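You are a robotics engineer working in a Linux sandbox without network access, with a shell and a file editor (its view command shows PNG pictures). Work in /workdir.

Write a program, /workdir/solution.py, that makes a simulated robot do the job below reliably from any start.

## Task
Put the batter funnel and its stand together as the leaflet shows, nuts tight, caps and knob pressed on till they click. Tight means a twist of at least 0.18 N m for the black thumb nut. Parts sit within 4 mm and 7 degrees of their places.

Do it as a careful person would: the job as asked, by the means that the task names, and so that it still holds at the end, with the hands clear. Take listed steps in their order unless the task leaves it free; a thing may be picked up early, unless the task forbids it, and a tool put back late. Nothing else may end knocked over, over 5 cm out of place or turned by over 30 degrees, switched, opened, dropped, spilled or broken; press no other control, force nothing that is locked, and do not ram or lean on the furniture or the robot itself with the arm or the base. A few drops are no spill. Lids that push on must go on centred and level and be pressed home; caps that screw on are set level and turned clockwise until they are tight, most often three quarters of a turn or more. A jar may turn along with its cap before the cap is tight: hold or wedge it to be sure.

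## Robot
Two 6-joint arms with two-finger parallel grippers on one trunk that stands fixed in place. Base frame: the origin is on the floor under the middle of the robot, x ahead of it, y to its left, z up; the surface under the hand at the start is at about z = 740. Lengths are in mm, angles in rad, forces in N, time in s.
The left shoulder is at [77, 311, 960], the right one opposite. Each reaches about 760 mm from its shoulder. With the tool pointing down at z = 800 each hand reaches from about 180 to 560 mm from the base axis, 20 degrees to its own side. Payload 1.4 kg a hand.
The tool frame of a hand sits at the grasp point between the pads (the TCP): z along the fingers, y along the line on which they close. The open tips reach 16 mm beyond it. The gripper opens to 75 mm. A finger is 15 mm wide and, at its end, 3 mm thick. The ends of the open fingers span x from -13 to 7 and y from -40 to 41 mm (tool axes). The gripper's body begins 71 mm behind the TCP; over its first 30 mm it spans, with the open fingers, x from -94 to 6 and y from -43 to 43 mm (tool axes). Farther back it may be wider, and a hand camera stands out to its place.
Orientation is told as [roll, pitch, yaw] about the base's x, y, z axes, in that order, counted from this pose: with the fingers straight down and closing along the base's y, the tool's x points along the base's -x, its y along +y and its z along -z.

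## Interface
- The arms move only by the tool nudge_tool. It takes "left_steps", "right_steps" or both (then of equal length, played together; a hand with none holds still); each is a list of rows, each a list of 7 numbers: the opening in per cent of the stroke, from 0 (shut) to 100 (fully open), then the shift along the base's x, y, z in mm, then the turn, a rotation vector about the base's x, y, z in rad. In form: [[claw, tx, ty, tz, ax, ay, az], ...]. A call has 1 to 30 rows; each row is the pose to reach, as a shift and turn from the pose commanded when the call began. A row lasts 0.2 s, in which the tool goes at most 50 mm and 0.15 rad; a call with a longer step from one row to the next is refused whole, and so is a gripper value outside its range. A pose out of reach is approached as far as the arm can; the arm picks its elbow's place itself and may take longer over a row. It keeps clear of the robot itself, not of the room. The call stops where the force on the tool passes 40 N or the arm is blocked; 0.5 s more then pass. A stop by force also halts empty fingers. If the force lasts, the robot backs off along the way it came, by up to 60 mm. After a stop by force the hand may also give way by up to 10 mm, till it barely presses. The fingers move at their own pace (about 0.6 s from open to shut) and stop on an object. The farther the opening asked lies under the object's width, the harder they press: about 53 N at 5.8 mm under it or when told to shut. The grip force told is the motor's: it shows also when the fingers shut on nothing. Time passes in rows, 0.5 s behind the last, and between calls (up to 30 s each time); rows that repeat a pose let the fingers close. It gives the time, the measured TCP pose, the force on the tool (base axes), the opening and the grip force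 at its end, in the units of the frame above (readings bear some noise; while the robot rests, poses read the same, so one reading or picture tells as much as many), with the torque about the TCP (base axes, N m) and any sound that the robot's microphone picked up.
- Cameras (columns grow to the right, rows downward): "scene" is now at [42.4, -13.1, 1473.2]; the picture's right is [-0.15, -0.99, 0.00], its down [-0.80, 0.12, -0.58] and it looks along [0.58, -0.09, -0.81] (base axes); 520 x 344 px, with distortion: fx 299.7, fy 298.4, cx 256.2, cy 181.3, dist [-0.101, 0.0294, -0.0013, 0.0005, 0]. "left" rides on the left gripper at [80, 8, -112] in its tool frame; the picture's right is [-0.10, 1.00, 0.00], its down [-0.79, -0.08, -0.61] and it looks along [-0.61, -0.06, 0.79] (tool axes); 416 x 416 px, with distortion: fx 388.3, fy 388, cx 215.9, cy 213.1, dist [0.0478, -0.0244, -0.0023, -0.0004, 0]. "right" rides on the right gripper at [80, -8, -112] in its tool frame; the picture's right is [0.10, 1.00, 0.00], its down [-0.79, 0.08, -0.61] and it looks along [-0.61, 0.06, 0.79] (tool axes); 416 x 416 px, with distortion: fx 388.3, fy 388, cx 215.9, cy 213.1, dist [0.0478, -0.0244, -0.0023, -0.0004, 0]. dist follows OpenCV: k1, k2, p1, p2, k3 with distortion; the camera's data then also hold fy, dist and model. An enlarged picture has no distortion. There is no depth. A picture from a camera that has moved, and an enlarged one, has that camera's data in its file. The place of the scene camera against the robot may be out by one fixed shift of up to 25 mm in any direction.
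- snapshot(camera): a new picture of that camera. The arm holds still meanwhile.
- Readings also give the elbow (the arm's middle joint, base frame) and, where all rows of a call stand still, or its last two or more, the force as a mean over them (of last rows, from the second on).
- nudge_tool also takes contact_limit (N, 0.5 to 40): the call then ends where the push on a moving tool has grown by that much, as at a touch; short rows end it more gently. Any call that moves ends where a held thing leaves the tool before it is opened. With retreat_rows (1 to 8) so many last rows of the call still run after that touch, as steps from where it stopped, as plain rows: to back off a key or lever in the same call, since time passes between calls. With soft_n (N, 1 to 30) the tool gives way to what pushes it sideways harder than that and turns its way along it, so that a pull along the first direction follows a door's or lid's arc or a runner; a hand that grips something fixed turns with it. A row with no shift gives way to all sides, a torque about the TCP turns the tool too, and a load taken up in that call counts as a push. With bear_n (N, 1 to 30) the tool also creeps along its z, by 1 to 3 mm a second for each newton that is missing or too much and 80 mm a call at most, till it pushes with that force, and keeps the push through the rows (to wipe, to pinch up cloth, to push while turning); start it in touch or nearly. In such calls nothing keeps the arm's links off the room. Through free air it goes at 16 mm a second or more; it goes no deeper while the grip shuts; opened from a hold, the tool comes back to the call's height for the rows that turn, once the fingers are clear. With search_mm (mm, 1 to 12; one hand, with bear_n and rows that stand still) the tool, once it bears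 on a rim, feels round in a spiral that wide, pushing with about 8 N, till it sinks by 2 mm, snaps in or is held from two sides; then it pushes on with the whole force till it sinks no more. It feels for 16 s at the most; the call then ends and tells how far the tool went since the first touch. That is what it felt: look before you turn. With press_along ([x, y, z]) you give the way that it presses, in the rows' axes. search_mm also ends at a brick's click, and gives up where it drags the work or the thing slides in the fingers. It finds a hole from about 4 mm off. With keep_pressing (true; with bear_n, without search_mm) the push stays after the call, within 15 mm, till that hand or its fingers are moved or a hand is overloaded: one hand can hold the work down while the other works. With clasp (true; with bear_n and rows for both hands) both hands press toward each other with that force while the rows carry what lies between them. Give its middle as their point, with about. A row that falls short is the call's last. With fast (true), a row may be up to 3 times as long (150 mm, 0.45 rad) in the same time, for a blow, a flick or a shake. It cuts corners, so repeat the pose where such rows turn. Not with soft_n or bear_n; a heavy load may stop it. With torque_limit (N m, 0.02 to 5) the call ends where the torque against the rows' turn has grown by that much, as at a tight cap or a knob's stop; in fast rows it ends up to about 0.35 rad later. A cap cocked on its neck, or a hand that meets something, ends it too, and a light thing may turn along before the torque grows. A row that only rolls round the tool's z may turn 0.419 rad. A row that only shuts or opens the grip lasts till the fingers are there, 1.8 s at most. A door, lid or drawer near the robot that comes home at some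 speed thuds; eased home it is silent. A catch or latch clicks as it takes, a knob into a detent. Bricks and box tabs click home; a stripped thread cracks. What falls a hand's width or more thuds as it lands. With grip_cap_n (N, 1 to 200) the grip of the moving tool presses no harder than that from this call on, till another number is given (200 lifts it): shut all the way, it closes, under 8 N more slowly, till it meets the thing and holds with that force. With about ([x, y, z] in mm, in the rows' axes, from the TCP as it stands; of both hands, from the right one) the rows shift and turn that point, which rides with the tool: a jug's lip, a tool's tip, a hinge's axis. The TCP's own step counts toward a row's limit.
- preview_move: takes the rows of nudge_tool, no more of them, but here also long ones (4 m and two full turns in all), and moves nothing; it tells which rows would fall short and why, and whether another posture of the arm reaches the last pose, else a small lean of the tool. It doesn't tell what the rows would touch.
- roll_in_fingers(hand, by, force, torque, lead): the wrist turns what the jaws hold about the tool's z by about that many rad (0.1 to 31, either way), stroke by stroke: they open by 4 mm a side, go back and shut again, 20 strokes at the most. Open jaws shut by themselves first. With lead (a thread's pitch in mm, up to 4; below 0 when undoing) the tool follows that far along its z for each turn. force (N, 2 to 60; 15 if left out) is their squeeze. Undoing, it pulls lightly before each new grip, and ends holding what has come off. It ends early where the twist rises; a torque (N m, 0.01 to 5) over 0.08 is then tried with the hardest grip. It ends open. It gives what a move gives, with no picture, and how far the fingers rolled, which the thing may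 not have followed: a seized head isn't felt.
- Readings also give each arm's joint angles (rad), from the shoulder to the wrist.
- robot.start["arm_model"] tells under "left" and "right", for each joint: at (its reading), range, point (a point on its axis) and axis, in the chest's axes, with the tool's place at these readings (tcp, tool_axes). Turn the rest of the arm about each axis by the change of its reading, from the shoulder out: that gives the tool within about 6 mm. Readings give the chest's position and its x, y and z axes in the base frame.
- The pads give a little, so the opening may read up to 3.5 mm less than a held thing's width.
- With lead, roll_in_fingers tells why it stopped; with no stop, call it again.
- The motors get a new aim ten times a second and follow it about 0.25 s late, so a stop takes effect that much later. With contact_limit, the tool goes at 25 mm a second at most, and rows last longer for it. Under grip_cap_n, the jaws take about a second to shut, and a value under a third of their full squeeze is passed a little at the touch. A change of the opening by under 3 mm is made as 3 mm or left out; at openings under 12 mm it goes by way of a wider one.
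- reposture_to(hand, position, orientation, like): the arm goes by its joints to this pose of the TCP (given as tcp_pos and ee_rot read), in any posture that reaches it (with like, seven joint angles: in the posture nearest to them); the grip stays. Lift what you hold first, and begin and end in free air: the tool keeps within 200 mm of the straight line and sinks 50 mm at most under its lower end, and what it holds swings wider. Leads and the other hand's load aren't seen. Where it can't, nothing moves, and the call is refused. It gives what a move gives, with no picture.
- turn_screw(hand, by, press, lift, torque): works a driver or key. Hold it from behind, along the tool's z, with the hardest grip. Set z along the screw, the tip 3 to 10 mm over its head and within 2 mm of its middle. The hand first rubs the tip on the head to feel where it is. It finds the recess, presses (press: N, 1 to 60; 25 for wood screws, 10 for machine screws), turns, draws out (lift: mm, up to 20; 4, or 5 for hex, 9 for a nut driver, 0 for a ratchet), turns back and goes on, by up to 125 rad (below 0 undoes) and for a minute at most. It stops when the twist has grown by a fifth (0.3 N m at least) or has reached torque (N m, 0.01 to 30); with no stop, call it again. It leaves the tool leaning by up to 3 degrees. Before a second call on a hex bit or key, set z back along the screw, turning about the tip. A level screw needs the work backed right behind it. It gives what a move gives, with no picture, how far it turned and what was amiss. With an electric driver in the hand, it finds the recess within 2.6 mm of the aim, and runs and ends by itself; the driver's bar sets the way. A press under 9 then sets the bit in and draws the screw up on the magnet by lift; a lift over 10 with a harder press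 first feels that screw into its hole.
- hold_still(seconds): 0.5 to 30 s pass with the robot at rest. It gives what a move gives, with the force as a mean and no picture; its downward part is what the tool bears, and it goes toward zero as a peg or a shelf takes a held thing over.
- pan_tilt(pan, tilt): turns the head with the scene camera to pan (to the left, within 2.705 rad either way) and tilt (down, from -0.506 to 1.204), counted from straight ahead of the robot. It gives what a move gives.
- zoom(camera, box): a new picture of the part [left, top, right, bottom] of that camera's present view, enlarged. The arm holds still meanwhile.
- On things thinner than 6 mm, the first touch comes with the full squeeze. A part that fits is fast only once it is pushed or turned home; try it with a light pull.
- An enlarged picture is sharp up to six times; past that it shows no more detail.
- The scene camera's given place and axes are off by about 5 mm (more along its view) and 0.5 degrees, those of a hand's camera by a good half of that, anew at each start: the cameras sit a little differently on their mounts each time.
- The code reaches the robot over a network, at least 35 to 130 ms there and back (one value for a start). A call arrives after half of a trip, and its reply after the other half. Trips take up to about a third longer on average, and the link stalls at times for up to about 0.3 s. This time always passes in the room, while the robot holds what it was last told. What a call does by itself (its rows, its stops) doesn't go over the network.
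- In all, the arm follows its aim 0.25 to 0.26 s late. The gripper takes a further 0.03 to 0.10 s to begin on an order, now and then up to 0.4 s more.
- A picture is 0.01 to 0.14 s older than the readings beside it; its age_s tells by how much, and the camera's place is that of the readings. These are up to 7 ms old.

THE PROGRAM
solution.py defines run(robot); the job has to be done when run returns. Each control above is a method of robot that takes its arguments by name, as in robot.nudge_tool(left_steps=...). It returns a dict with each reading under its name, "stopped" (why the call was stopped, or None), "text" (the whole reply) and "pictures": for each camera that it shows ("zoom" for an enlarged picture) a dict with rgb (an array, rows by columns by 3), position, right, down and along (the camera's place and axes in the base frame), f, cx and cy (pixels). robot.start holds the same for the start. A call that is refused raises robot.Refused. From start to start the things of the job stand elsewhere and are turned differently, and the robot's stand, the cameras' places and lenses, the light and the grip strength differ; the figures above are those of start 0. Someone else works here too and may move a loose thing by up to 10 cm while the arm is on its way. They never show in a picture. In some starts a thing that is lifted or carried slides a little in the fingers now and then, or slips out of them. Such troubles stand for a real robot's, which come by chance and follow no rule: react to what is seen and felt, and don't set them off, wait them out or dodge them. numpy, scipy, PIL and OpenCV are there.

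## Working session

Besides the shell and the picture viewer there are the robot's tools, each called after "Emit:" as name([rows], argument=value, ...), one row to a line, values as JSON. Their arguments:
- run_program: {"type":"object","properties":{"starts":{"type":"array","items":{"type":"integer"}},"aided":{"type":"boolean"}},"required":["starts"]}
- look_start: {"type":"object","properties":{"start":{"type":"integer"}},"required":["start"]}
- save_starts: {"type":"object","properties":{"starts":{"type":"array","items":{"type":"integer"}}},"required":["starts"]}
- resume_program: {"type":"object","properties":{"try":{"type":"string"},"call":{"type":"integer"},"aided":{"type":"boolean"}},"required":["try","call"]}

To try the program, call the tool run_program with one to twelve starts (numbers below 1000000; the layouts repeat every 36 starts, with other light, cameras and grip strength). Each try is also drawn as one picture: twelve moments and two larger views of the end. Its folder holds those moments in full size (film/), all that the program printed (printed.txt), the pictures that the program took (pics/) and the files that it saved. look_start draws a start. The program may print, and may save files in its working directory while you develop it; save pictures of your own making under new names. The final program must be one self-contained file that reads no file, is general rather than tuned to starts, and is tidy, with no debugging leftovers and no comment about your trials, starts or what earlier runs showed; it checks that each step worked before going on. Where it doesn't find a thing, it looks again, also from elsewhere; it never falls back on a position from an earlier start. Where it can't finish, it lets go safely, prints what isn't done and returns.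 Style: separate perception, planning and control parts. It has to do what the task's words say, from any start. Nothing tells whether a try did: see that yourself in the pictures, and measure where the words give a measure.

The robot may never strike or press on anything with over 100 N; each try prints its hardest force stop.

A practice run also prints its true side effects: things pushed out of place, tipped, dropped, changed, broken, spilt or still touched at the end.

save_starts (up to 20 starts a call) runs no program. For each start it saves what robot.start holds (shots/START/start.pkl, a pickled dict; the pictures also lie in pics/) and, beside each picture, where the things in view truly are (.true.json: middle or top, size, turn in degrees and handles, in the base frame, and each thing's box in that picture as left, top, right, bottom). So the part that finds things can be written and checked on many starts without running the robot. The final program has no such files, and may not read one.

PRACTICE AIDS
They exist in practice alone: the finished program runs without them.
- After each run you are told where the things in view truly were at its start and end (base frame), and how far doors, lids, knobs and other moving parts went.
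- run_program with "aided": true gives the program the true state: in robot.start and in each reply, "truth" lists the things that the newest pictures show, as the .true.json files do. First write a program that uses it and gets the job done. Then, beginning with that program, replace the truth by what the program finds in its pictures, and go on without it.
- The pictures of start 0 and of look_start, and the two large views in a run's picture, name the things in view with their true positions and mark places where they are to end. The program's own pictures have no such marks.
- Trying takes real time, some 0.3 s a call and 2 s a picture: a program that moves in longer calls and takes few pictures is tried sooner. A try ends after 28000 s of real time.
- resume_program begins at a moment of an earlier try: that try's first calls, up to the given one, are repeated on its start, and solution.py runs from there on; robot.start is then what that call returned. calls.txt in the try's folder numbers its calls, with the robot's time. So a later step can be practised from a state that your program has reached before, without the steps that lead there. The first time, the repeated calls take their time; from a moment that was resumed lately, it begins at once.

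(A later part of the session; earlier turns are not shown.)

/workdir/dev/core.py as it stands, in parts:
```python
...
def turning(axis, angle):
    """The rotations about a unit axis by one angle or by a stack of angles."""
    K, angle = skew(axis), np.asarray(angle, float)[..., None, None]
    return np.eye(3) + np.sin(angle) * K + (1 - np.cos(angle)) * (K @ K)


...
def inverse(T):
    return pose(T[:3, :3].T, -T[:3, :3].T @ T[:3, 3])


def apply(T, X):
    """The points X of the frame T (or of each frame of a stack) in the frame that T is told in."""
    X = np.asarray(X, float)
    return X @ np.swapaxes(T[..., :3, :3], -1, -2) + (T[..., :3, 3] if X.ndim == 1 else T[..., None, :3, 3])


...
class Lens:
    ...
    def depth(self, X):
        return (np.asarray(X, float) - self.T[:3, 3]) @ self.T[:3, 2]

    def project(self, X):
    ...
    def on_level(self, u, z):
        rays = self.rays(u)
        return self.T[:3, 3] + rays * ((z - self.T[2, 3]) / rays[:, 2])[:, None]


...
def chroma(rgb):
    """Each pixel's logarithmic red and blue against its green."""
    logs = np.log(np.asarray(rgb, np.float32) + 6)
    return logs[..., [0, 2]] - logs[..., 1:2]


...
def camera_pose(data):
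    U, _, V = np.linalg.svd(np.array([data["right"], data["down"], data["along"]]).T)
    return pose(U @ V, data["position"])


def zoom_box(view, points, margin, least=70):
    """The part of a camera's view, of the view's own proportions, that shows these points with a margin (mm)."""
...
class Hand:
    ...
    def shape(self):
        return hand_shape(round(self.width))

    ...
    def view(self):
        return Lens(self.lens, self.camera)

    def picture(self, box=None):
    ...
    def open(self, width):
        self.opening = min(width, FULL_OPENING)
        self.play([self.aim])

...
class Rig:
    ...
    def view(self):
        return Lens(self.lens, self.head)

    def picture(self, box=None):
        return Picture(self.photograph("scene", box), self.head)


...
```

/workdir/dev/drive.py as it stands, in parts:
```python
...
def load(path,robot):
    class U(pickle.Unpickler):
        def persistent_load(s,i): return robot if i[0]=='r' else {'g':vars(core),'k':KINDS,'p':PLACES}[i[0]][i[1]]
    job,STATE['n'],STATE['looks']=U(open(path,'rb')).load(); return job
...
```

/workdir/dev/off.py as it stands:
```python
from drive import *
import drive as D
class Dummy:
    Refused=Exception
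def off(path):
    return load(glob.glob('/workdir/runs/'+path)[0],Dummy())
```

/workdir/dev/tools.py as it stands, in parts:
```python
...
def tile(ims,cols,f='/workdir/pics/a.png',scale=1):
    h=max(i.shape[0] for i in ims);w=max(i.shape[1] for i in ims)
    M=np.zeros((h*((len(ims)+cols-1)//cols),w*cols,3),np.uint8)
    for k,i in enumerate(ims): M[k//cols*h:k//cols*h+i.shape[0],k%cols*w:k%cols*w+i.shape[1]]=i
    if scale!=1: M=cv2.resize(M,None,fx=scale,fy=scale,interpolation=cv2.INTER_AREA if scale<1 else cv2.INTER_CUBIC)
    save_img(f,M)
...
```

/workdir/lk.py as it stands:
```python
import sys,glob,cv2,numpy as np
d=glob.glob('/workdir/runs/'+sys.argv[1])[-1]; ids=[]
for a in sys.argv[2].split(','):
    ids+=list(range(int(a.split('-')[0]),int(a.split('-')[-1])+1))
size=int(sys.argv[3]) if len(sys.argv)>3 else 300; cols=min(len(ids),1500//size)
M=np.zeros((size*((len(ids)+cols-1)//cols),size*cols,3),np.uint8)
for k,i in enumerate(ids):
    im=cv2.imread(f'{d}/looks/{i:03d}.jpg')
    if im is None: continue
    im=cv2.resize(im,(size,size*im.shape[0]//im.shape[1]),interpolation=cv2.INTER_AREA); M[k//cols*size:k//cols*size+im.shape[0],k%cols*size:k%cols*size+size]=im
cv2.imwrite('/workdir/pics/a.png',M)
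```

Emit:
run_program(starts=[0,1,2,3,4,5,6,8,13,14,15,16], aided=true)

```text
start 0: the program ran to its end; ended at 13 s after 38 calls; force stops 0; side effects: none; picture: runs/020_start0/film.png
truly, at the start (base frame, mm): stand leg middle [560.0, 355.0, 828.0], turned -90.0 degrees; stand leg middle [560.0, 297.0, 828.0], turned -90.0 degrees; stand leg middle [560.0, 239.0, 828.0], turned -90.0 degrees; drip cup middle [490.0, 120.0, 763.0], turned -157.0 degrees; narrow nozzle middle [533.0, -229.0, 763.0], turned 108.0 degrees; wide nozzle middle [362.0, -195.0, 763.0], turned 40.0 degrees; carrier ring middle [413.0, 280.0, 785.0], turned -90.0 degrees; steel batter funnel middle [503.0, -379.0, 815.0], turned 81.0 degrees; valve rod middle [550.0, -185.0, 832.0], turned -90.0 degrees; valve spring middle [472.0, -229.0, 765.0], turned -170.0 degrees; valve bridge middle [390.0, -340.0, 765.0], turned -90.0 degrees; leg cap middle [613.0, 283.0, 747.0], turned -24.0 degrees; leg cap middle [278.0, -149.0, 759.0], turned 98.0 degrees; leg cap middle [330.0, 128.0, 759.0], turned -122.0 degrees; black thumb nut middle [320.0, -300.0, 759.0], turned -90.0 degrees; black thumb nut middle [323.0, -413.0, 759.0], turned -42.0 degrees
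truly, at the end (base frame, mm): steel batter funnel middle [503.0, -379.0, 815.0], turned 81.0 degrees; valve bridge middle [390.0, -340.0, 765.0], turned -90.0 degrees; dish towel middle [631.0, 548.0, 769.0], its own corners [[731.0, 472.0, 741.0], [593.0, 546.0, 741.0], [479.0, 534.0, 747.0], [730.0, 540.0, 786.0]], 16% lying open

start 1: the program ran to its end; ended at 13 s after 38 calls; force stops 0; side effects: none; picture: runs/020_start1/film.png
truly, at the start (base frame, mm): stand leg middle [560.0, 305.0, 828.0], turned -90.0 degrees; stand leg middle [560.0, 247.0, 828.0], turned -90.0 degrees; stand leg middle [560.0, 189.0, 828.0], turned -90.0 degrees; drip cup middle [542.0, 86.0, 763.0], turned -11.0 degrees; narrow nozzle middle [366.0, -285.0, 763.0], turned 127.0 degrees; wide nozzle middle [279.0, -171.0, 763.0], turned -148.0 degrees; carrier ring middle [413.0, 230.0, 785.0], turned -90.0 degrees; steel batter funnel middle [507.0, -479.0, 815.0], turned -90.0 degrees; valve rod middle [550.0, -235.0, 832.0], turned -90.0 degrees; valve spring middle [310.0, -279.0, 765.0], turned -24.0 degrees; valve bridge middle [398.0, -456.0, 760.0], turned 88.0 degrees; leg cap middle [241.0, -99.0, 747.0], turned 104.0 degrees; leg cap middle [231.0, 122.0, 749.0], turned 108.0 degrees; leg cap middle [475.0, 76.0, 759.0], turned 70.0 degrees; black thumb nut middle [320.0, -350.0, 759.0], turned -90.0 degrees; black thumb nut middle [336.0, -481.0, 759.0], turned 104.0 degrees
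truly, at the end (base frame, mm): steel batter funnel middle [507.0, -479.0, 815.0], turned -90.0 degrees; valve bridge middle [398.0, -456.0, 760.0], turned 88.0 degrees; black thumb nut middle [336.0, -481.0, 759.0], turned 104.0 degrees; dish towel middle [631.0, 498.0, 769.0], its own corners [[731.0, 422.0, 741.0], [593.0, 496.0, 741.0], [479.0, 484.0, 747.0], [730.0, 490.0, 786.0]], 16% lying open

start 2: the program ran to its end; ended at 13 s after 38 calls; force stops 0; side effects: none; picture: runs/020_start2/film.png
truly, at the start (base frame, mm): stand leg middle [610.0, 455.0, 828.0], turned -90.0 degrees; stand leg middle [610.0, 397.0, 828.0], turned -90.0 degrees; stand leg middle [610.0, 339.0, 828.0], turned -90.0 degrees; drip cup middle [617.0, 256.0, 763.0], turned -105.0 degrees; narrow nozzle middle [426.0, -101.0, 763.0], turned -95.0 degrees; wide nozzle middle [511.0, -120.0, 763.0], turned -138.0 degrees; carrier ring middle [463.0, 380.0, 785.0], turned -90.0 degrees; steel batter funnel middle [555.0, -240.0, 815.0], turned -90.0 degrees; valve rod middle [600.0, -85.0, 832.0], turned -90.0 degrees; valve spring middle [339.0, 31.0, 765.0], turned 74.0 degrees; valve bridge middle [440.0, -240.0, 765.0], turned -90.0 degrees; leg cap middle [338.0, 314.0, 759.0], turned 26.0 degrees; leg cap middle [479.0, 265.0, 759.0], turned -17.0 degrees; leg cap middle [328.0, 371.0, 759.0], turned 28.0 degrees; black thumb nut middle [370.0, -200.0, 759.0], turned -90.0 degrees; black thumb nut middle [486.0, -372.0, 753.0], turned 0.0 degrees
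truly, at the end (base frame, mm): stand leg middle [610.0, 455.0, 828.0], turned -90.0 degrees; carrier ring middle [463.0, 380.0, 785.0], turned -90.0 degrees

start 3: the program ran to its end; ended at 13 s after 38 calls; force stops 0; side effects: none; picture: runs/020_start3/film.png
truly, at the start (base frame, mm): stand leg middle [610.0, 347.0, 828.0], turned -90.0 degrees; stand leg middle [610.0, 289.0, 828.0], turned -90.0 degrees; drip cup middle [314.0, 63.0, 760.0], turned 77.0 degrees; narrow nozzle middle [429.0, 214.0, 763.0], turned -149.0 degrees; wide nozzle middle [328.0, -140.0, 763.0], turned -172.0 degrees; carrier ring middle [463.0, 330.0, 785.0], turned -90.0 degrees; valve rod middle [600.0, -135.0, 832.0], turned -90.0 degrees; valve spring middle [664.0, -184.0, 746.0], turned -83.0 degrees; valve bridge middle [440.0, -290.0, 765.0], turned -90.0 degrees; leg cap middle [639.0, 191.0, 759.0], turned 12.0 degrees; leg cap middle [331.0, 306.0, 759.0], turned -75.0 degrees; leg cap middle [338.0, -76.0, 759.0], turned -148.0 degrees; black thumb nut middle [370.0, -250.0, 759.0], turned -90.0 degrees; black thumb nut middle [394.0, -336.0, 759.0], turned -136.0 degrees; valve knob middle [408.0, -171.0, 763.0], turned -109.0 degrees; enamel foot plate middle [473.0, 20.0, 771.0], turned -90.0 degrees
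truly, at the end (base frame, mm): carrier ring middle [463.0, 330.0, 785.0], turned -90.0 degrees

start 4: the program ran to its end; ended at 13 s after 38 calls; force stops 0; side effects: none; picture: runs/020_start4/film.png
truly, at the start (base frame, mm): stand leg middle [560.0, 247.0, 828.0], turned -90.0 degrees; stand leg middle [560.0, 189.0, 828.0], turned -90.0 degrees; drip cup middle [570.0, 113.0, 763.0], turned -167.0 degrees; narrow nozzle middle [454.0, -247.0, 763.0], turned 129.0 degrees; wide nozzle middle [340.0, -342.0, 763.0], turned -13.0 degrees; carrier ring middle [413.0, 230.0, 785.0], turned -90.0 degrees; steel batter funnel middle [505.0, -390.0, 815.0], turned -90.0 degrees; valve rod middle [550.0, -235.0, 832.0], turned -90.0 degrees; valve spring middle [279.0, -284.0, 765.0], turned -40.0 degrees; valve bridge middle [390.0, -390.0, 765.0], turned -90.0 degrees; leg cap middle [282.0, 30.0, 759.0], turned 177.0 degrees; leg cap middle [249.0, 189.0, 747.0], turned 61.0 degrees; leg cap middle [262.0, -125.0, 749.0], turned -97.0 degrees; black thumb nut middle [287.0, -347.0, 759.0], turned -117.0 degrees; black thumb nut middle [304.0, -439.0, 759.0], turned -23.0 degrees; valve knob middle [252.0, -208.0, 753.0], turned 120.0 degrees
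truly, at the end (base frame, mm): steel batter funnel middle [505.0, -390.0, 815.0], turned -90.0 degrees; valve bridge middle [390.0, -390.0, 765.0], turned -90.0 degrees; dish towel middle [631.0, 498.0, 769.0], its own corners [[731.0, 422.0, 741.0], [593.0, 496.0, 741.0], [479.0, 484.0, 747.0], [730.0, 490.0, 786.0]], 16% lying open

start 5: the program ran to its end; ended at 13 s after 38 calls; force stops 0; side effects: none; picture: runs/020_start5/film.png
truly, at the start (base frame, mm): stand leg middle [660.0, 297.0, 828.0], turned -90.0 degrees; stand leg middle [660.0, 239.0, 828.0], turned -90.0 degrees; drip cup middle [369.0, 210.0, 761.0], turned 59.0 degrees; narrow nozzle middle [386.0, -22.0, 763.0], turned -10.0 degrees; wide nozzle middle [342.0, -227.0, 750.0], turned -101.0 degrees; carrier ring middle [513.0, 280.0, 785.0], turned -90.0 degrees; steel batter funnel middle [638.0, -353.0, 815.0], turned -69.0 degrees; valve rod middle [650.0, -185.0, 832.0], turned -90.0 degrees; valve spring middle [434.0, -232.0, 765.0], turned -90.0 degrees; valve bridge middle [466.0, -417.0, 760.0], turned 104.0 degrees; leg cap middle [602.0, 119.0, 759.0], turned 118.0 degrees; leg cap middle [379.0, 49.0, 759.0], turned -168.0 degrees; leg cap middle [533.0, -193.0, 759.0], turned 175.0 degrees; black thumb nut middle [420.0, -300.0, 759.0], turned -90.0 degrees; black thumb nut middle [385.0, -365.0, 759.0], turned 57.0 degrees; valve knob middle [607.0, -185.0, 763.0], turned -110.0 degrees
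truly, at the end (base frame, mm): valve bridge middle [466.0, -417.0, 760.0], turned 104.0 degrees

start 6: the program ran to its end; ended at 13 s after 38 calls; force stops 0; side effects: none; picture: runs/020_start6/film.png
truly, at the start (base frame, mm): stand leg middle [560.0, 239.0, 828.0], turned -90.0 degrees; drip cup middle [505.0, 140.0, 763.0], turned -90.0 degrees; narrow nozzle middle [320.0, -175.0, 763.0], turned -90.0 degrees; wide nozzle middle [353.0, -221.0, 763.0], turned -176.0 degrees; carrier ring middle [413.0, 280.0, 785.0], turned -90.0 degrees; steel batter funnel middle [500.0, -390.0, 815.0], turned 79.0 degrees; valve rod middle [550.0, -185.0, 832.0], turned -90.0 degrees; valve spring middle [261.0, -419.0, 746.0], turned -94.0 degrees; valve bridge middle [390.0, -340.0, 765.0], turned -90.0 degrees; leg cap middle [261.0, 42.0, 749.0], turned 88.0 degrees; leg cap middle [239.0, 209.0, 747.0], turned -157.0 degrees; leg cap middle [593.0, 122.0, 759.0], turned -62.0 degrees; black thumb nut middle [320.0, -300.0, 759.0], turned -90.0 degrees; black thumb nut middle [282.0, -384.0, 759.0], turned 9.0 degrees; valve knob middle [279.0, -128.0, 763.0], turned -19.0 degrees; enamel foot plate middle [422.0, -30.0, 771.0], turned -90.0 degrees
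truly, at the end (base frame, mm): steel batter funnel middle [500.0, -390.0, 815.0], turned 79.0 degrees; valve bridge middle [390.0, -340.0, 765.0], turned -90.0 degrees; dish towel middle [631.0, 548.0, 769.0], its own corners [[731.0, 472.0, 741.0], [593.0, 546.0, 741.0], [479.0, 534.0, 747.0], [730.0, 540.0, 786.0]], 16% lying open

start 8: the program ran to its end; ended at 15 s after 38 calls; force stops 0; side effects: none; picture: runs/020_start8/film.png
truly, at the start (base frame, mm): stand leg middle [510.0, 305.0, 828.0], turned -90.0 degrees; stand leg middle [510.0, 189.0, 828.0], turned -90.0 degrees; drip cup middle [488.0, 83.0, 763.0], turned 153.0 degrees; narrow nozzle middle [230.0, -169.0, 763.0], turned 105.0 degrees; wide nozzle middle [574.0, -307.0, 749.0], turned -132.0 degrees; carrier ring middle [363.0, 230.0, 785.0], turned -90.0 degrees; steel batter funnel middle [499.0, -439.0, 815.0], turned -23.0 degrees; valve rod middle [500.0, -235.0, 832.0], turned -90.0 degrees; valve spring middle [233.0, -112.0, 765.0], turned -20.0 degrees; valve bridge middle [263.0, -437.0, 760.0], turned -173.0 degrees; leg cap middle [233.0, 115.0, 759.0], turned 173.0 degrees; leg cap middle [233.0, -50.0, 759.0], turned -65.0 degrees; leg cap middle [438.0, -221.0, 759.0], turned -1.0 degrees; black thumb nut middle [250.0, -355.0, 759.0], turned -149.0 degrees; black thumb nut middle [333.0, -508.0, 759.0], turned -28.0 degrees; valve knob middle [297.0, -299.0, 763.0], turned -158.0 degrees
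truly, at the end (base frame, mm): steel batter funnel middle [499.0, -439.0, 815.0], turned -23.0 degrees; valve bridge middle [263.0, -437.0, 760.0], turned -173.0 degrees; black thumb nut middle [333.0, -508.0, 759.0], turned -28.0 degrees; dish towel middle [581.0, 498.0, 769.0], its own corners [[681.0, 422.0, 741.0], [543.0, 496.0, 741.0], [429.0, 484.0, 747.0], [680.0, 490.0, 786.0]], 16% lying open

start 13: the program ran to its end; ended at 11 s after 28 calls; force stops 0; side effects: none; picture: runs/020_start13/film.png
truly, at the start (base frame, mm): stand leg middle [560.0, 347.0, 828.0], turned -90.0 degrees; stand leg middle [560.0, 289.0, 828.0], turned -90.0 degrees; drip cup middle [287.0, 300.0, 763.0], turned 82.0 degrees; narrow nozzle middle [362.0, 197.0, 763.0], turned 5.0 degrees; wide nozzle middle [278.0, 0.0, 763.0], turned -15.0 degrees; carrier ring middle [413.0, 330.0, 785.0], turned -90.0 degrees; steel batter funnel middle [493.0, -332.0, 815.0], turned -97.0 degrees; valve rod middle [550.0, -135.0, 832.0], turned -90.0 degrees; valve bridge middle [390.0, -290.0, 765.0], turned -90.0 degrees; leg cap middle [265.0, 145.0, 747.0], turned -96.0 degrees; leg cap middle [580.0, 193.0, 759.0], turned -110.0 degrees; leg cap middle [282.0, 40.0, 759.0], turned 117.0 degrees; black thumb nut middle [301.0, -385.0, 759.0], turned -106.0 degrees; valve knob middle [464.0, -175.0, 763.0], turned 163.0 degrees; enamel foot plate middle [422.0, 20.0, 771.0], turned -90.0 degrees; bamboo parts board middle [435.0, 20.0, 758.0], turned -90.0 degrees
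truly, at the end (base frame, mm): carrier ring middle [413.0, 330.0, 785.0], turned -90.0 degrees

start 14: the program ran to its end; ended at 12 s after 38 calls; force stops 0; side effects: none; picture: runs/020_start14/film.png
truly, at the start (base frame, mm): stand leg middle [610.0, 405.0, 828.0], turned -90.0 degrees; stand leg middle [610.0, 347.0, 828.0], turned -90.0 degrees; stand leg middle [610.0, 289.0, 828.0], turned -90.0 degrees; drip cup middle [512.0, 190.0, 763.0], turned 117.0 degrees; narrow nozzle middle [288.0, 103.0, 749.0], turned -146.0 degrees; wide nozzle middle [462.0, -167.0, 763.0], turned -1.0 degrees; carrier ring middle [463.0, 330.0, 785.0], turned -90.0 degrees; valve spring middle [405.0, -158.0, 765.0], turned -179.0 degrees; valve bridge middle [440.0, -290.0, 765.0], turned -90.0 degrees; leg cap middle [360.0, 205.0, 759.0], turned 44.0 degrees; leg cap middle [313.0, 209.0, 747.0], turned 78.0 degrees; leg cap middle [336.0, 305.0, 759.0], turned 30.0 degrees; black thumb nut middle [370.0, -250.0, 759.0], turned -90.0 degrees; black thumb nut middle [365.0, -402.0, 759.0], turned 39.0 degrees; valve knob middle [298.0, 65.0, 753.0], turned -101.0 degrees; enamel foot plate middle [472.0, 20.0, 771.0], turned -90.0 degrees
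truly, at the end (base frame, mm): carrier ring middle [463.0, 330.0, 785.0], turned -90.0 degrees

start 15: the program ran to its end; ended at 11 s after 34 calls; force stops 0; side effects: none; picture: runs/020_start15/film.png
truly, at the start (base frame, mm): stand leg middle [510.0, 255.0, 828.0], turned -90.0 degrees; stand leg middle [510.0, 197.0, 828.0], turned -90.0 degrees; stand leg middle [510.0, 139.0, 828.0], turned -90.0 degrees; drip cup middle [490.0, 72.0, 763.0], turned 17.0 degrees; narrow nozzle middle [190.0, -440.0, 749.0], turned 48.0 degrees; wide nozzle middle [190.0, -108.0, 749.0], turned -99.0 degrees; carrier ring middle [363.0, 180.0, 785.0], turned -90.0 degrees; steel batter funnel middle [500.0, -452.0, 815.0], turned -42.0 degrees; valve rod middle [500.0, -285.0, 832.0], turned -90.0 degrees; valve spring middle [196.0, -222.0, 746.0], turned 71.0 degrees; valve bridge middle [340.0, -440.0, 765.0], turned -90.0 degrees; leg cap middle [243.0, -76.0, 759.0], turned 83.0 degrees; leg cap middle [248.0, 145.0, 759.0], turned -39.0 degrees; black thumb nut middle [285.0, -402.0, 759.0], turned -84.0 degrees; black thumb nut middle [291.0, -558.0, 759.0], turned -64.0 degrees; valve knob middle [454.0, -304.0, 763.0], turned 133.0 degrees
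truly, at the end (base frame, mm): steel batter funnel middle [500.0, -452.0, 815.0], turned -42.0 degrees; valve bridge middle [340.0, -440.0, 765.0], turned -90.0 degrees; black thumb nut middle [291.0, -558.0, 759.0], turned -64.0 degrees; dish towel middle [581.0, 448.0, 769.0], its own corners [[681.0, 372.0, 741.0], [543.0, 446.0, 741.0], [429.0, 434.0, 747.0], [680.0, 440.0, 786.0]], 16% lying open

start 16: the program ran to its end; ended at 11 s after 38 calls; force stops 0; side effects: none; picture: runs/020_start16/film.png
truly, at the start (base frame, mm): stand leg middle [560.0, 355.0, 828.0], turned -90.0 degrees; stand leg middle [560.0, 297.0, 828.0], turned -90.0 degrees; stand leg middle [560.0, 239.0, 828.0], turned -90.0 degrees; drip cup middle [553.0, 125.0, 763.0], turned 139.0 degrees; narrow nozzle middle [236.0, -15.0, 749.0], turned -17.0 degrees; wide nozzle middle [290.0, -243.0, 763.0], turned -162.0 degrees; carrier ring middle [413.0, 280.0, 785.0], turned -90.0 degrees; steel batter funnel middle [517.0, -400.0, 815.0], turned -127.0 degrees; valve rod middle [550.0, -185.0, 832.0], turned -90.0 degrees; valve bridge middle [390.0, -340.0, 765.0], turned -90.0 degrees; leg cap middle [608.0, 242.0, 749.0], turned 93.0 degrees; leg cap middle [283.0, -174.0, 759.0], turned -122.0 degrees; leg cap middle [263.0, 10.0, 749.0], turned -112.0 degrees; black thumb nut middle [320.0, -300.0, 759.0], turned -90.0 degrees; black thumb nut middle [328.0, -411.0, 759.0], turned 127.0 degrees; valve knob middle [346.0, -214.0, 763.0], turned 140.0 degrees
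truly, at the end (base frame, mm): steel batter funnel middle [517.0, -400.0, 815.0], turned -127.0 degrees; dish towel middle [631.0, 548.0, 769.0], its own corners [[731.0, 473.0, 741.0], [593.0, 546.0, 741.0], [479.0, 534.0, 747.0], [729.0, 540.0, 786.0]], 16% lying open
```

```bash
cd /workdir
cd dev; cat > emu.py <<'E'
"""offline emulation of the head camera from saved 6x tiles"""
from off import *
NAMES={'stand leg':'leg','leg cap':'cap','steel batter funnel':'funnel','valve spring':'spring','valve bridge':'bridge','black thumb nut':'thumb nut','valve knob':'knob'}
class Emu:
    Refused=Exception
    def __init__(s,tiles,whole): s.tiles,s.whole=tiles,whole
    def snapshot(s,camera): return {'pictures':{camera:s.whole}}
    def zoom(s,camera,box):
        w=s.whole; K=np.array([[w['f'],0,w['cx']],[0,w['fy'],w['cy']],[0,0,1]])
        n=cv2.undistortPoints(np.array([[box[:2]],[box[2:]]],float),K,np.array(w['dist']))[:,0]
        f=520/(n[1,0]-n[0,0]); c=np.array([260,172])-n.mean(0)*f; d=dict(w,f=f,fy=f,cx=c[0],cy=c[1],dist=np.zeros(5))
        Kd=np.array([[f,0,c[0]],[0,f,c[1]],[0,0,1]]); out=np.zeros((344,520,3),np.float32); wt=np.zeros((344,520),np.float32)+1e-6
        for t in s.tiles:
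            h,ww=t['rgb'].shape[:2]; Kt=np.array([[t['f'],0,t['cx']],[0,t.get('fy',t['f']),t['cy']],[0,0,1]])
            H=Kd@camera_pose(w)[:3,:3].T@camera_pose(t)[:3,:3]@np.linalg.inv(Kt)
            m=np.minimum.outer(np.minimum(np.arange(h),np.arange(h)[::-1]),np.minimum(np.arange(ww),np.arange(ww)[::-1])).astype(np.float32)**3
            m=cv2.warpPerspective(m,H,(520,344))
            if m.max()>0:
                src=t['rgb'] if f>.6*t['f'] else cv2.GaussianBlur(t['rgb'],(0,0),.4*t['f']/f)
                out+=cv2.warpPerspective(src,H,(520,344),flags=cv2.INTER_CUBIC)*m[...,None]; wt+=m
        d['rgb']=np.where(wt[...,None]>1e-3,out/wt[...,None],np.median(w['rgb'],(0,1))).astype(np.uint8); return {'pictures':{'zoom':d}}
def case(n):
    job=off(f'020_start{n}/ck/*_survey.pkl'); tiles,things,whole=pickle.load(open(f'/workdir/runs/020_start{n}/mosaic.pkl','rb'))
    job.rig.robot=Emu(tiles,whole); ring=[t for t in things if t['name']=='carrier ring'][0]['centre']; O=np.array([ring[0]+22,ring[1]-310,0.])
    truth=[(NAMES.get(t['name'],t['name']),np.array(t['centre'])-O,t.get('tilt'),t['yaw']) for t in things if NAMES.get(t['name'],t['name']) in KINDS]
    return job,truth
CASES=[0,1,2,3,4,5,6,8,13,14,15,16]
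E
cat > t9.py <<'E'
from emu import *
ims=[]
for n in CASES:
    job,truth=case(n); t=job.rig.robot.tiles
    if n==0: print({k:v for k,v in t[0].items() if k!='rgb'},t[0]['rgb'].shape,t[5]['along'],job.rig.robot.whole['along'])
    print(n,len(truth),end='; ')
    if n in (1,5,8,15):
        X=np.array([(x,y,z) for x in(-212,240) for y in(-560,560) for z in (740,880)]); ims.append(cv2.resize(job.rig.picture(zoom_box(job.rig.view(),X,0)).rgb,None,fx=1.45,fy=1.45,interpolation=cv2.INTER_CUBIC))
tile(ims,2)
E
python3 t9.py
```

```text
{'position': array([  30. ,    0.1, 1460.6]), 'right': array([ 0., -1.,  0.]), 'down': array([-0.9, -0. , -0.5]), 'along': array([ 0.5,  0. , -0.9]), 'f': 1489.1, 'cx': 1375.8, 'cy': 699.2, 'age_s': 0.03} (347, 520, 3) [ 0.5  0.  -0.9] [ 0.5  0.  -0.9]
0 16; 1 16; 2 16; 3 16; 4 16; 5 16; 6 16; 8 16; 13 17; 14 16; 15 17; 16 16; 
```

View /workdir/pics/a.png

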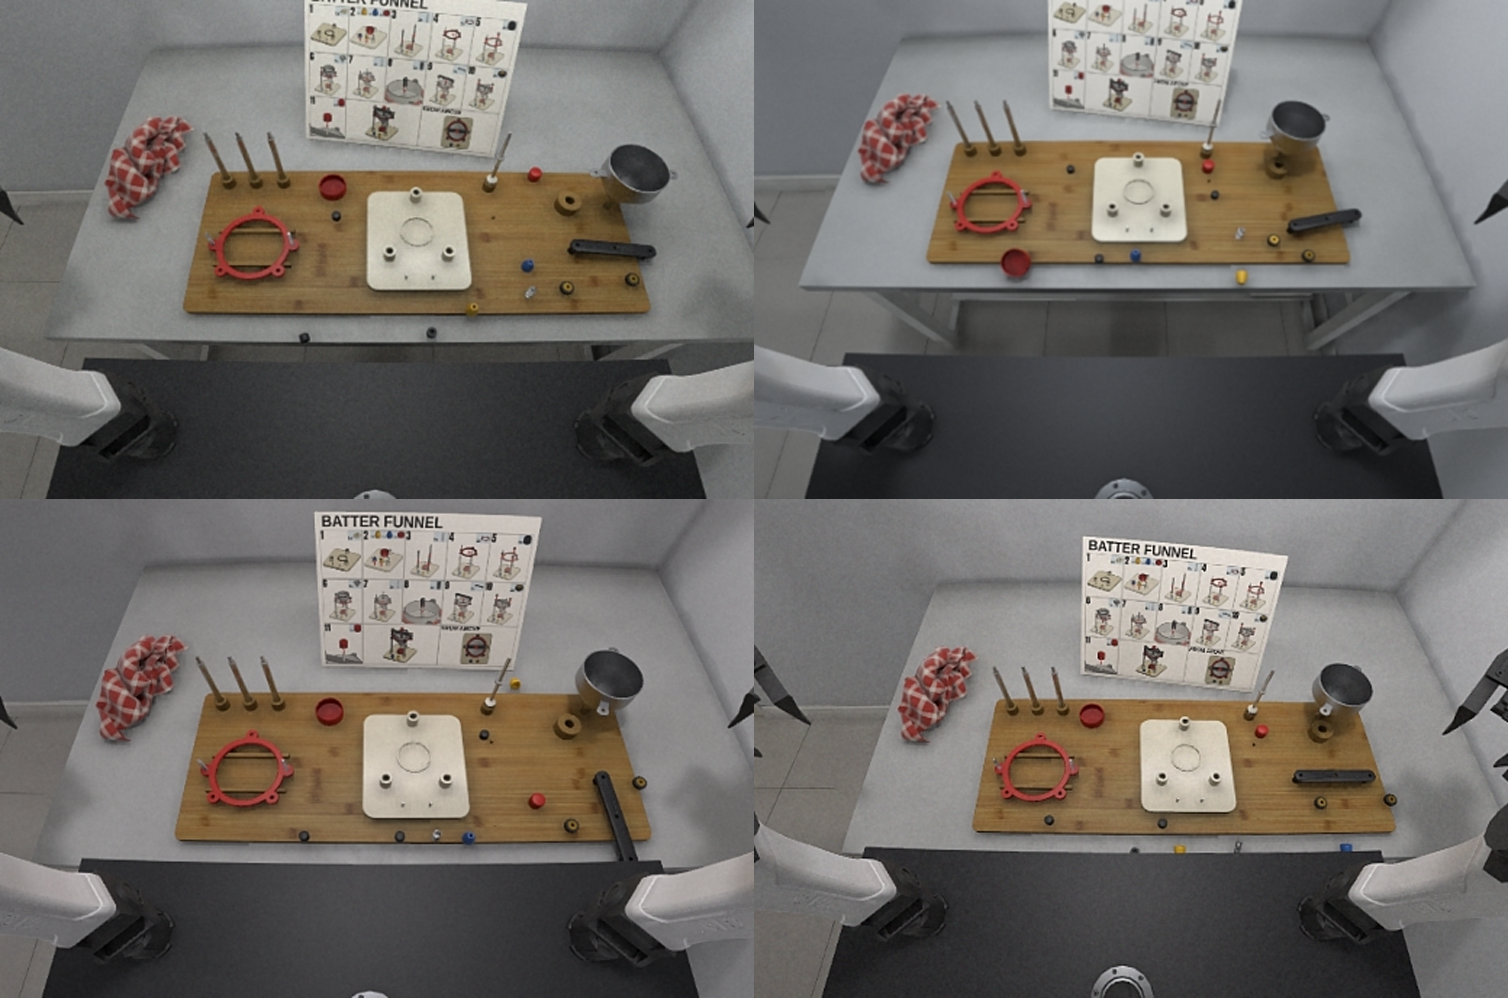

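```bash
cd /workdir/dev; cat > t9.py <<'E'
from emu import *
np.set_printoptions(precision=2)
rows={}
for n in CASES:
    job,truth=case(n); rig=job.rig; whole=rig.picture()
    pl=rig.picture(zoom_box(rig.view(),np.array([[0,0,766.]]),120)); c=pl.project(np.array([[40,50,766.],[-20,-60,766],[60,-50,766],[0,60,766]])).astype(int)
    white=np.median([pl.rgb[y-3:y+3,x-3:x+3].reshape(-1,3) for x,y in c],(0,1))
    def add(name,X,r):
        p=rig.picture(zoom_box(rig.view(),np.array([X]),40)); x,y=p.project(np.array(X)).astype(int); k=max(int(r*p.f[0]/p.depth(X)),1)
        v=cv2.GaussianBlur(p.rgb,(0,0),1)[y-k:y+k+1,x-k:x+k+1].reshape(-1,3).astype(float)
        f=np.c_[chroma(v)-chroma(grey),np.log((v.max(1)+6)/(grey.max()+6))]; rows.setdefault(name,[]).append(np.median(f,0))
    grey=np.median(whole.rgb[:170].reshape(-1,3),0)
    print(n,grey,white,end='; ')
    for nm,X,t,_ in truth:
        if nm in('leg','valve rod','carrier ring','funnel'): continue
        add(nm,X+(0,0,3),{'drip cup':15,'thumb nut':10}.get(nm,5))
    for X in ([-100,170,752],[60,-220,752],[0,410,752]): add('wood',np.array(X,float),8)
    for X in ([-185,300,740],[250,-400,740],[0,-540,740]): add('table',np.array(X,float),8)
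    add('plate',np.array([40,50,766.]),8); add('ring',np.array([-30+55,310+33,769.]),2)
print()
for k,v in rows.items(): v=np.array(v); print(k.ljust(14),np.percentile(v,8,0),np.median(v,0),np.percentile(v,92,0))
E
python3 t9.py
```

```text
0 [127. 115. 110.] [187.5 167.  146. ]; 1 [135. 134. 132.] [201.5 197.  178. ]; 2 [132. 133. 130.] [184.5 179.  160. ]; 3 [153. 143. 142.] [224. 211. 191.]; 4 [128. 126. 127.] [187. 179. 165.]; 5 [143. 140. 142.] [209. 206. 189.]; 6 [129. 130. 132.] [200. 200. 183.]; 8 [130. 122. 122.] [206.  195.5 179.5]; 13 [133. 132. 131.] [195. 188. 170.]; 14 [153. 150. 155.] [219. 212. 202.]; 15 [143. 139. 139.] [217. 207. 190.]; 16 [139. 138. 141.] [206. 203. 189.]; 
drip cup       [ 0.73 -0.04 -0.21] [ 0.86 -0.03 -0.09] [ 1.03 -0.02 -0.04]
narrow nozzle  [-0.65  0.49 -0.38] [-0.47  0.5  -0.31] [-0.42  0.55 -0.11]
wide nozzle    [ 0.21 -1.63 -0.19] [ 0.24 -1.38  0.03] [ 0.28 -1.03  0.17]
spring         [-0.04 -0.04 -0.64] [-0.   0.  -0.3] [ 0.02  0.01 -0.19]
bridge         [-0.04  0.01 -0.98] [-0.02  0.02 -0.9 ] [ 0.    0.03 -0.8 ]
cap            [-0.04  0.01 -1.01] [-0.02  0.02 -0.78] [ 0.    0.04 -0.66]
thumb nut      [ 0.11 -0.51 -1.  ] [ 0.16 -0.44 -0.84] [ 0.18 -0.3  -0.63]
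wood           [ 0.15 -0.52 -0.09] [ 0.19 -0.42 -0.05] [ 0.22 -0.32  0.02]
table          [-0.05 -0.01 -0.89] [-0.03  0.    0.04] [-0.01  0.02  0.13]
plate          [-0.01 -0.1   0.33] [ 0.01 -0.09  0.37] [ 0.03 -0.08  0.4 ]
ring           [ 0.99 -0.08  0.14] [ 1.09 -0.07  0.17] [ 1.13 -0.04  0.21]
knob           [ 0.8  -0.03  0.21] [ 0.8  -0.03  0.22] [ 0.8  -0.03  0.23]
```

```bash
cd /workdir/dev; cat > t9.py <<'E'
from emu import *
from scipy.optimize import least_squares
import json
ims=[]
for n in CASES:
    job,truth=case(n); rig=job.rig; p=rig.picture(); g=cv2.GaussianBlur(p.rgb,(0,0),.7); c=chroma(g)-np.median(chroma(g[:170]).reshape(-1,2),0)
    m=((c[...,1]<-.035)&(c[...,1]>-.25)&(g.max(2)>1.12*np.median(g[:170].max(2)))).astype(np.uint8); y0=int(p.project(np.array([165,0,752.]))[1]); m[y0:]=0
    m=cv2.morphologyEx(m,cv2.MORPH_OPEN,np.ones((2,2))); m=cv2.morphologyEx(m,cv2.MORPH_CLOSE,np.ones((5,5))); k,lab,st,_=cv2.connectedComponentsWithStats(m); big=1+st[1:,4].argmax()
    pts=np.argwhere(lab==big)[:,::-1].astype(float); q=np.array([pts[(pts@d).argmax()] for d in ([-1,1],[1,1],[1,-1],[-1,-1])])
    b=p.on_level(q[:2],740); mid=b.mean(0); d=b[0]-b[1]; yaw=np.arctan2(-d[0],d[1]); W=np.linalg.norm(d)
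    def res(v): return (p.project(b[::-1]+v[0]*turning(EZ,yaw)@EX+v[1]*EZ)-q[2:]).ravel()
    v=least_squares(res,[80,280]); 
    col=g[:,250:270].mean((1,2)); base=p.project(apply(rig.base.T,[160,0,893.])); r=int(base[1]); e=r-12+np.argmin(np.diff(col[r-12:r+12]))+.5
    print(n,'mid',mid[:2],'yaw %.1f W %.0f'%(np.degrees(yaw),W),'top',v.x,q[2:,1],'platform x',apply(inverse(rig.base.T),p.on_level([[260,e]],893)[0])[0].round(1))
E
python3 t9.py; python3 - <<'E'
import cv2,glob,numpy as np
fs=sorted(glob.glob('/workdir/runs/015_start11/pics/*.png')); print(len(fs),fs[:3])
E
cd ..; python3 lk.py 015_start11 5-14,54,59 250
```

```text
0 mid [328.2  18.6] yaw -19.6 W 459 top [49.7 76.9] [53. 56.] platform x 183.6
1 mid [233.8 -70.5] yaw -9.0 W 228 top [122.5  47.4] [58. 72.] platform x 173.8
2 mid [234.   63.7] yaw -9.0 W 318 top [-17.8 282.5] [44. 26.] platform x 184.5
3 mid [247.1  60.3] yaw -9.7 W 424 top [127.5 191.5] [21. 21.] platform x 150.9
4 mid [275.9 -20.6] yaw -9.0 W 421 top [163.  167.3] [37. 28.] platform x 175.3
5 mid [287.6   3.5] yaw -10.4 W 398 top [ 66.7 220. ] [10.  0.] platform x 182.8
6 mid [250.1 -16.3] yaw 4.8 W 424 top [157.4 223.9] [22. 30.] platform x 170.5
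8 mid [266.6 -27.2] yaw -7.0 W 415 top [156.9 207.7] [20. 23.] platform x 166.2
13 mid [236.8 -49.7] yaw -8.6 W 423 top [151.7 226.2] [44. 42.] platform x 171.1
14 mid [257.1  32.8] yaw -3.2 W 414 top [107.2 216. ] [16.  5.] platform x 178.4
15 mid [231.9  24.5] yaw -8.3 W 421 top [301.5 126. ] [42. 40.] platform x 160.8
16 mid [269.6  41. ] yaw 3.1 W 413 top [158.  155.4] [13. 19.] platform x 172.9
84 ['/workdir/runs/015_start11/pics/000_left.png', '/workdir/runs/015_start11/pics/000_right.png', '/workdir/runs/015_start11/pics/000_scene.png']
```

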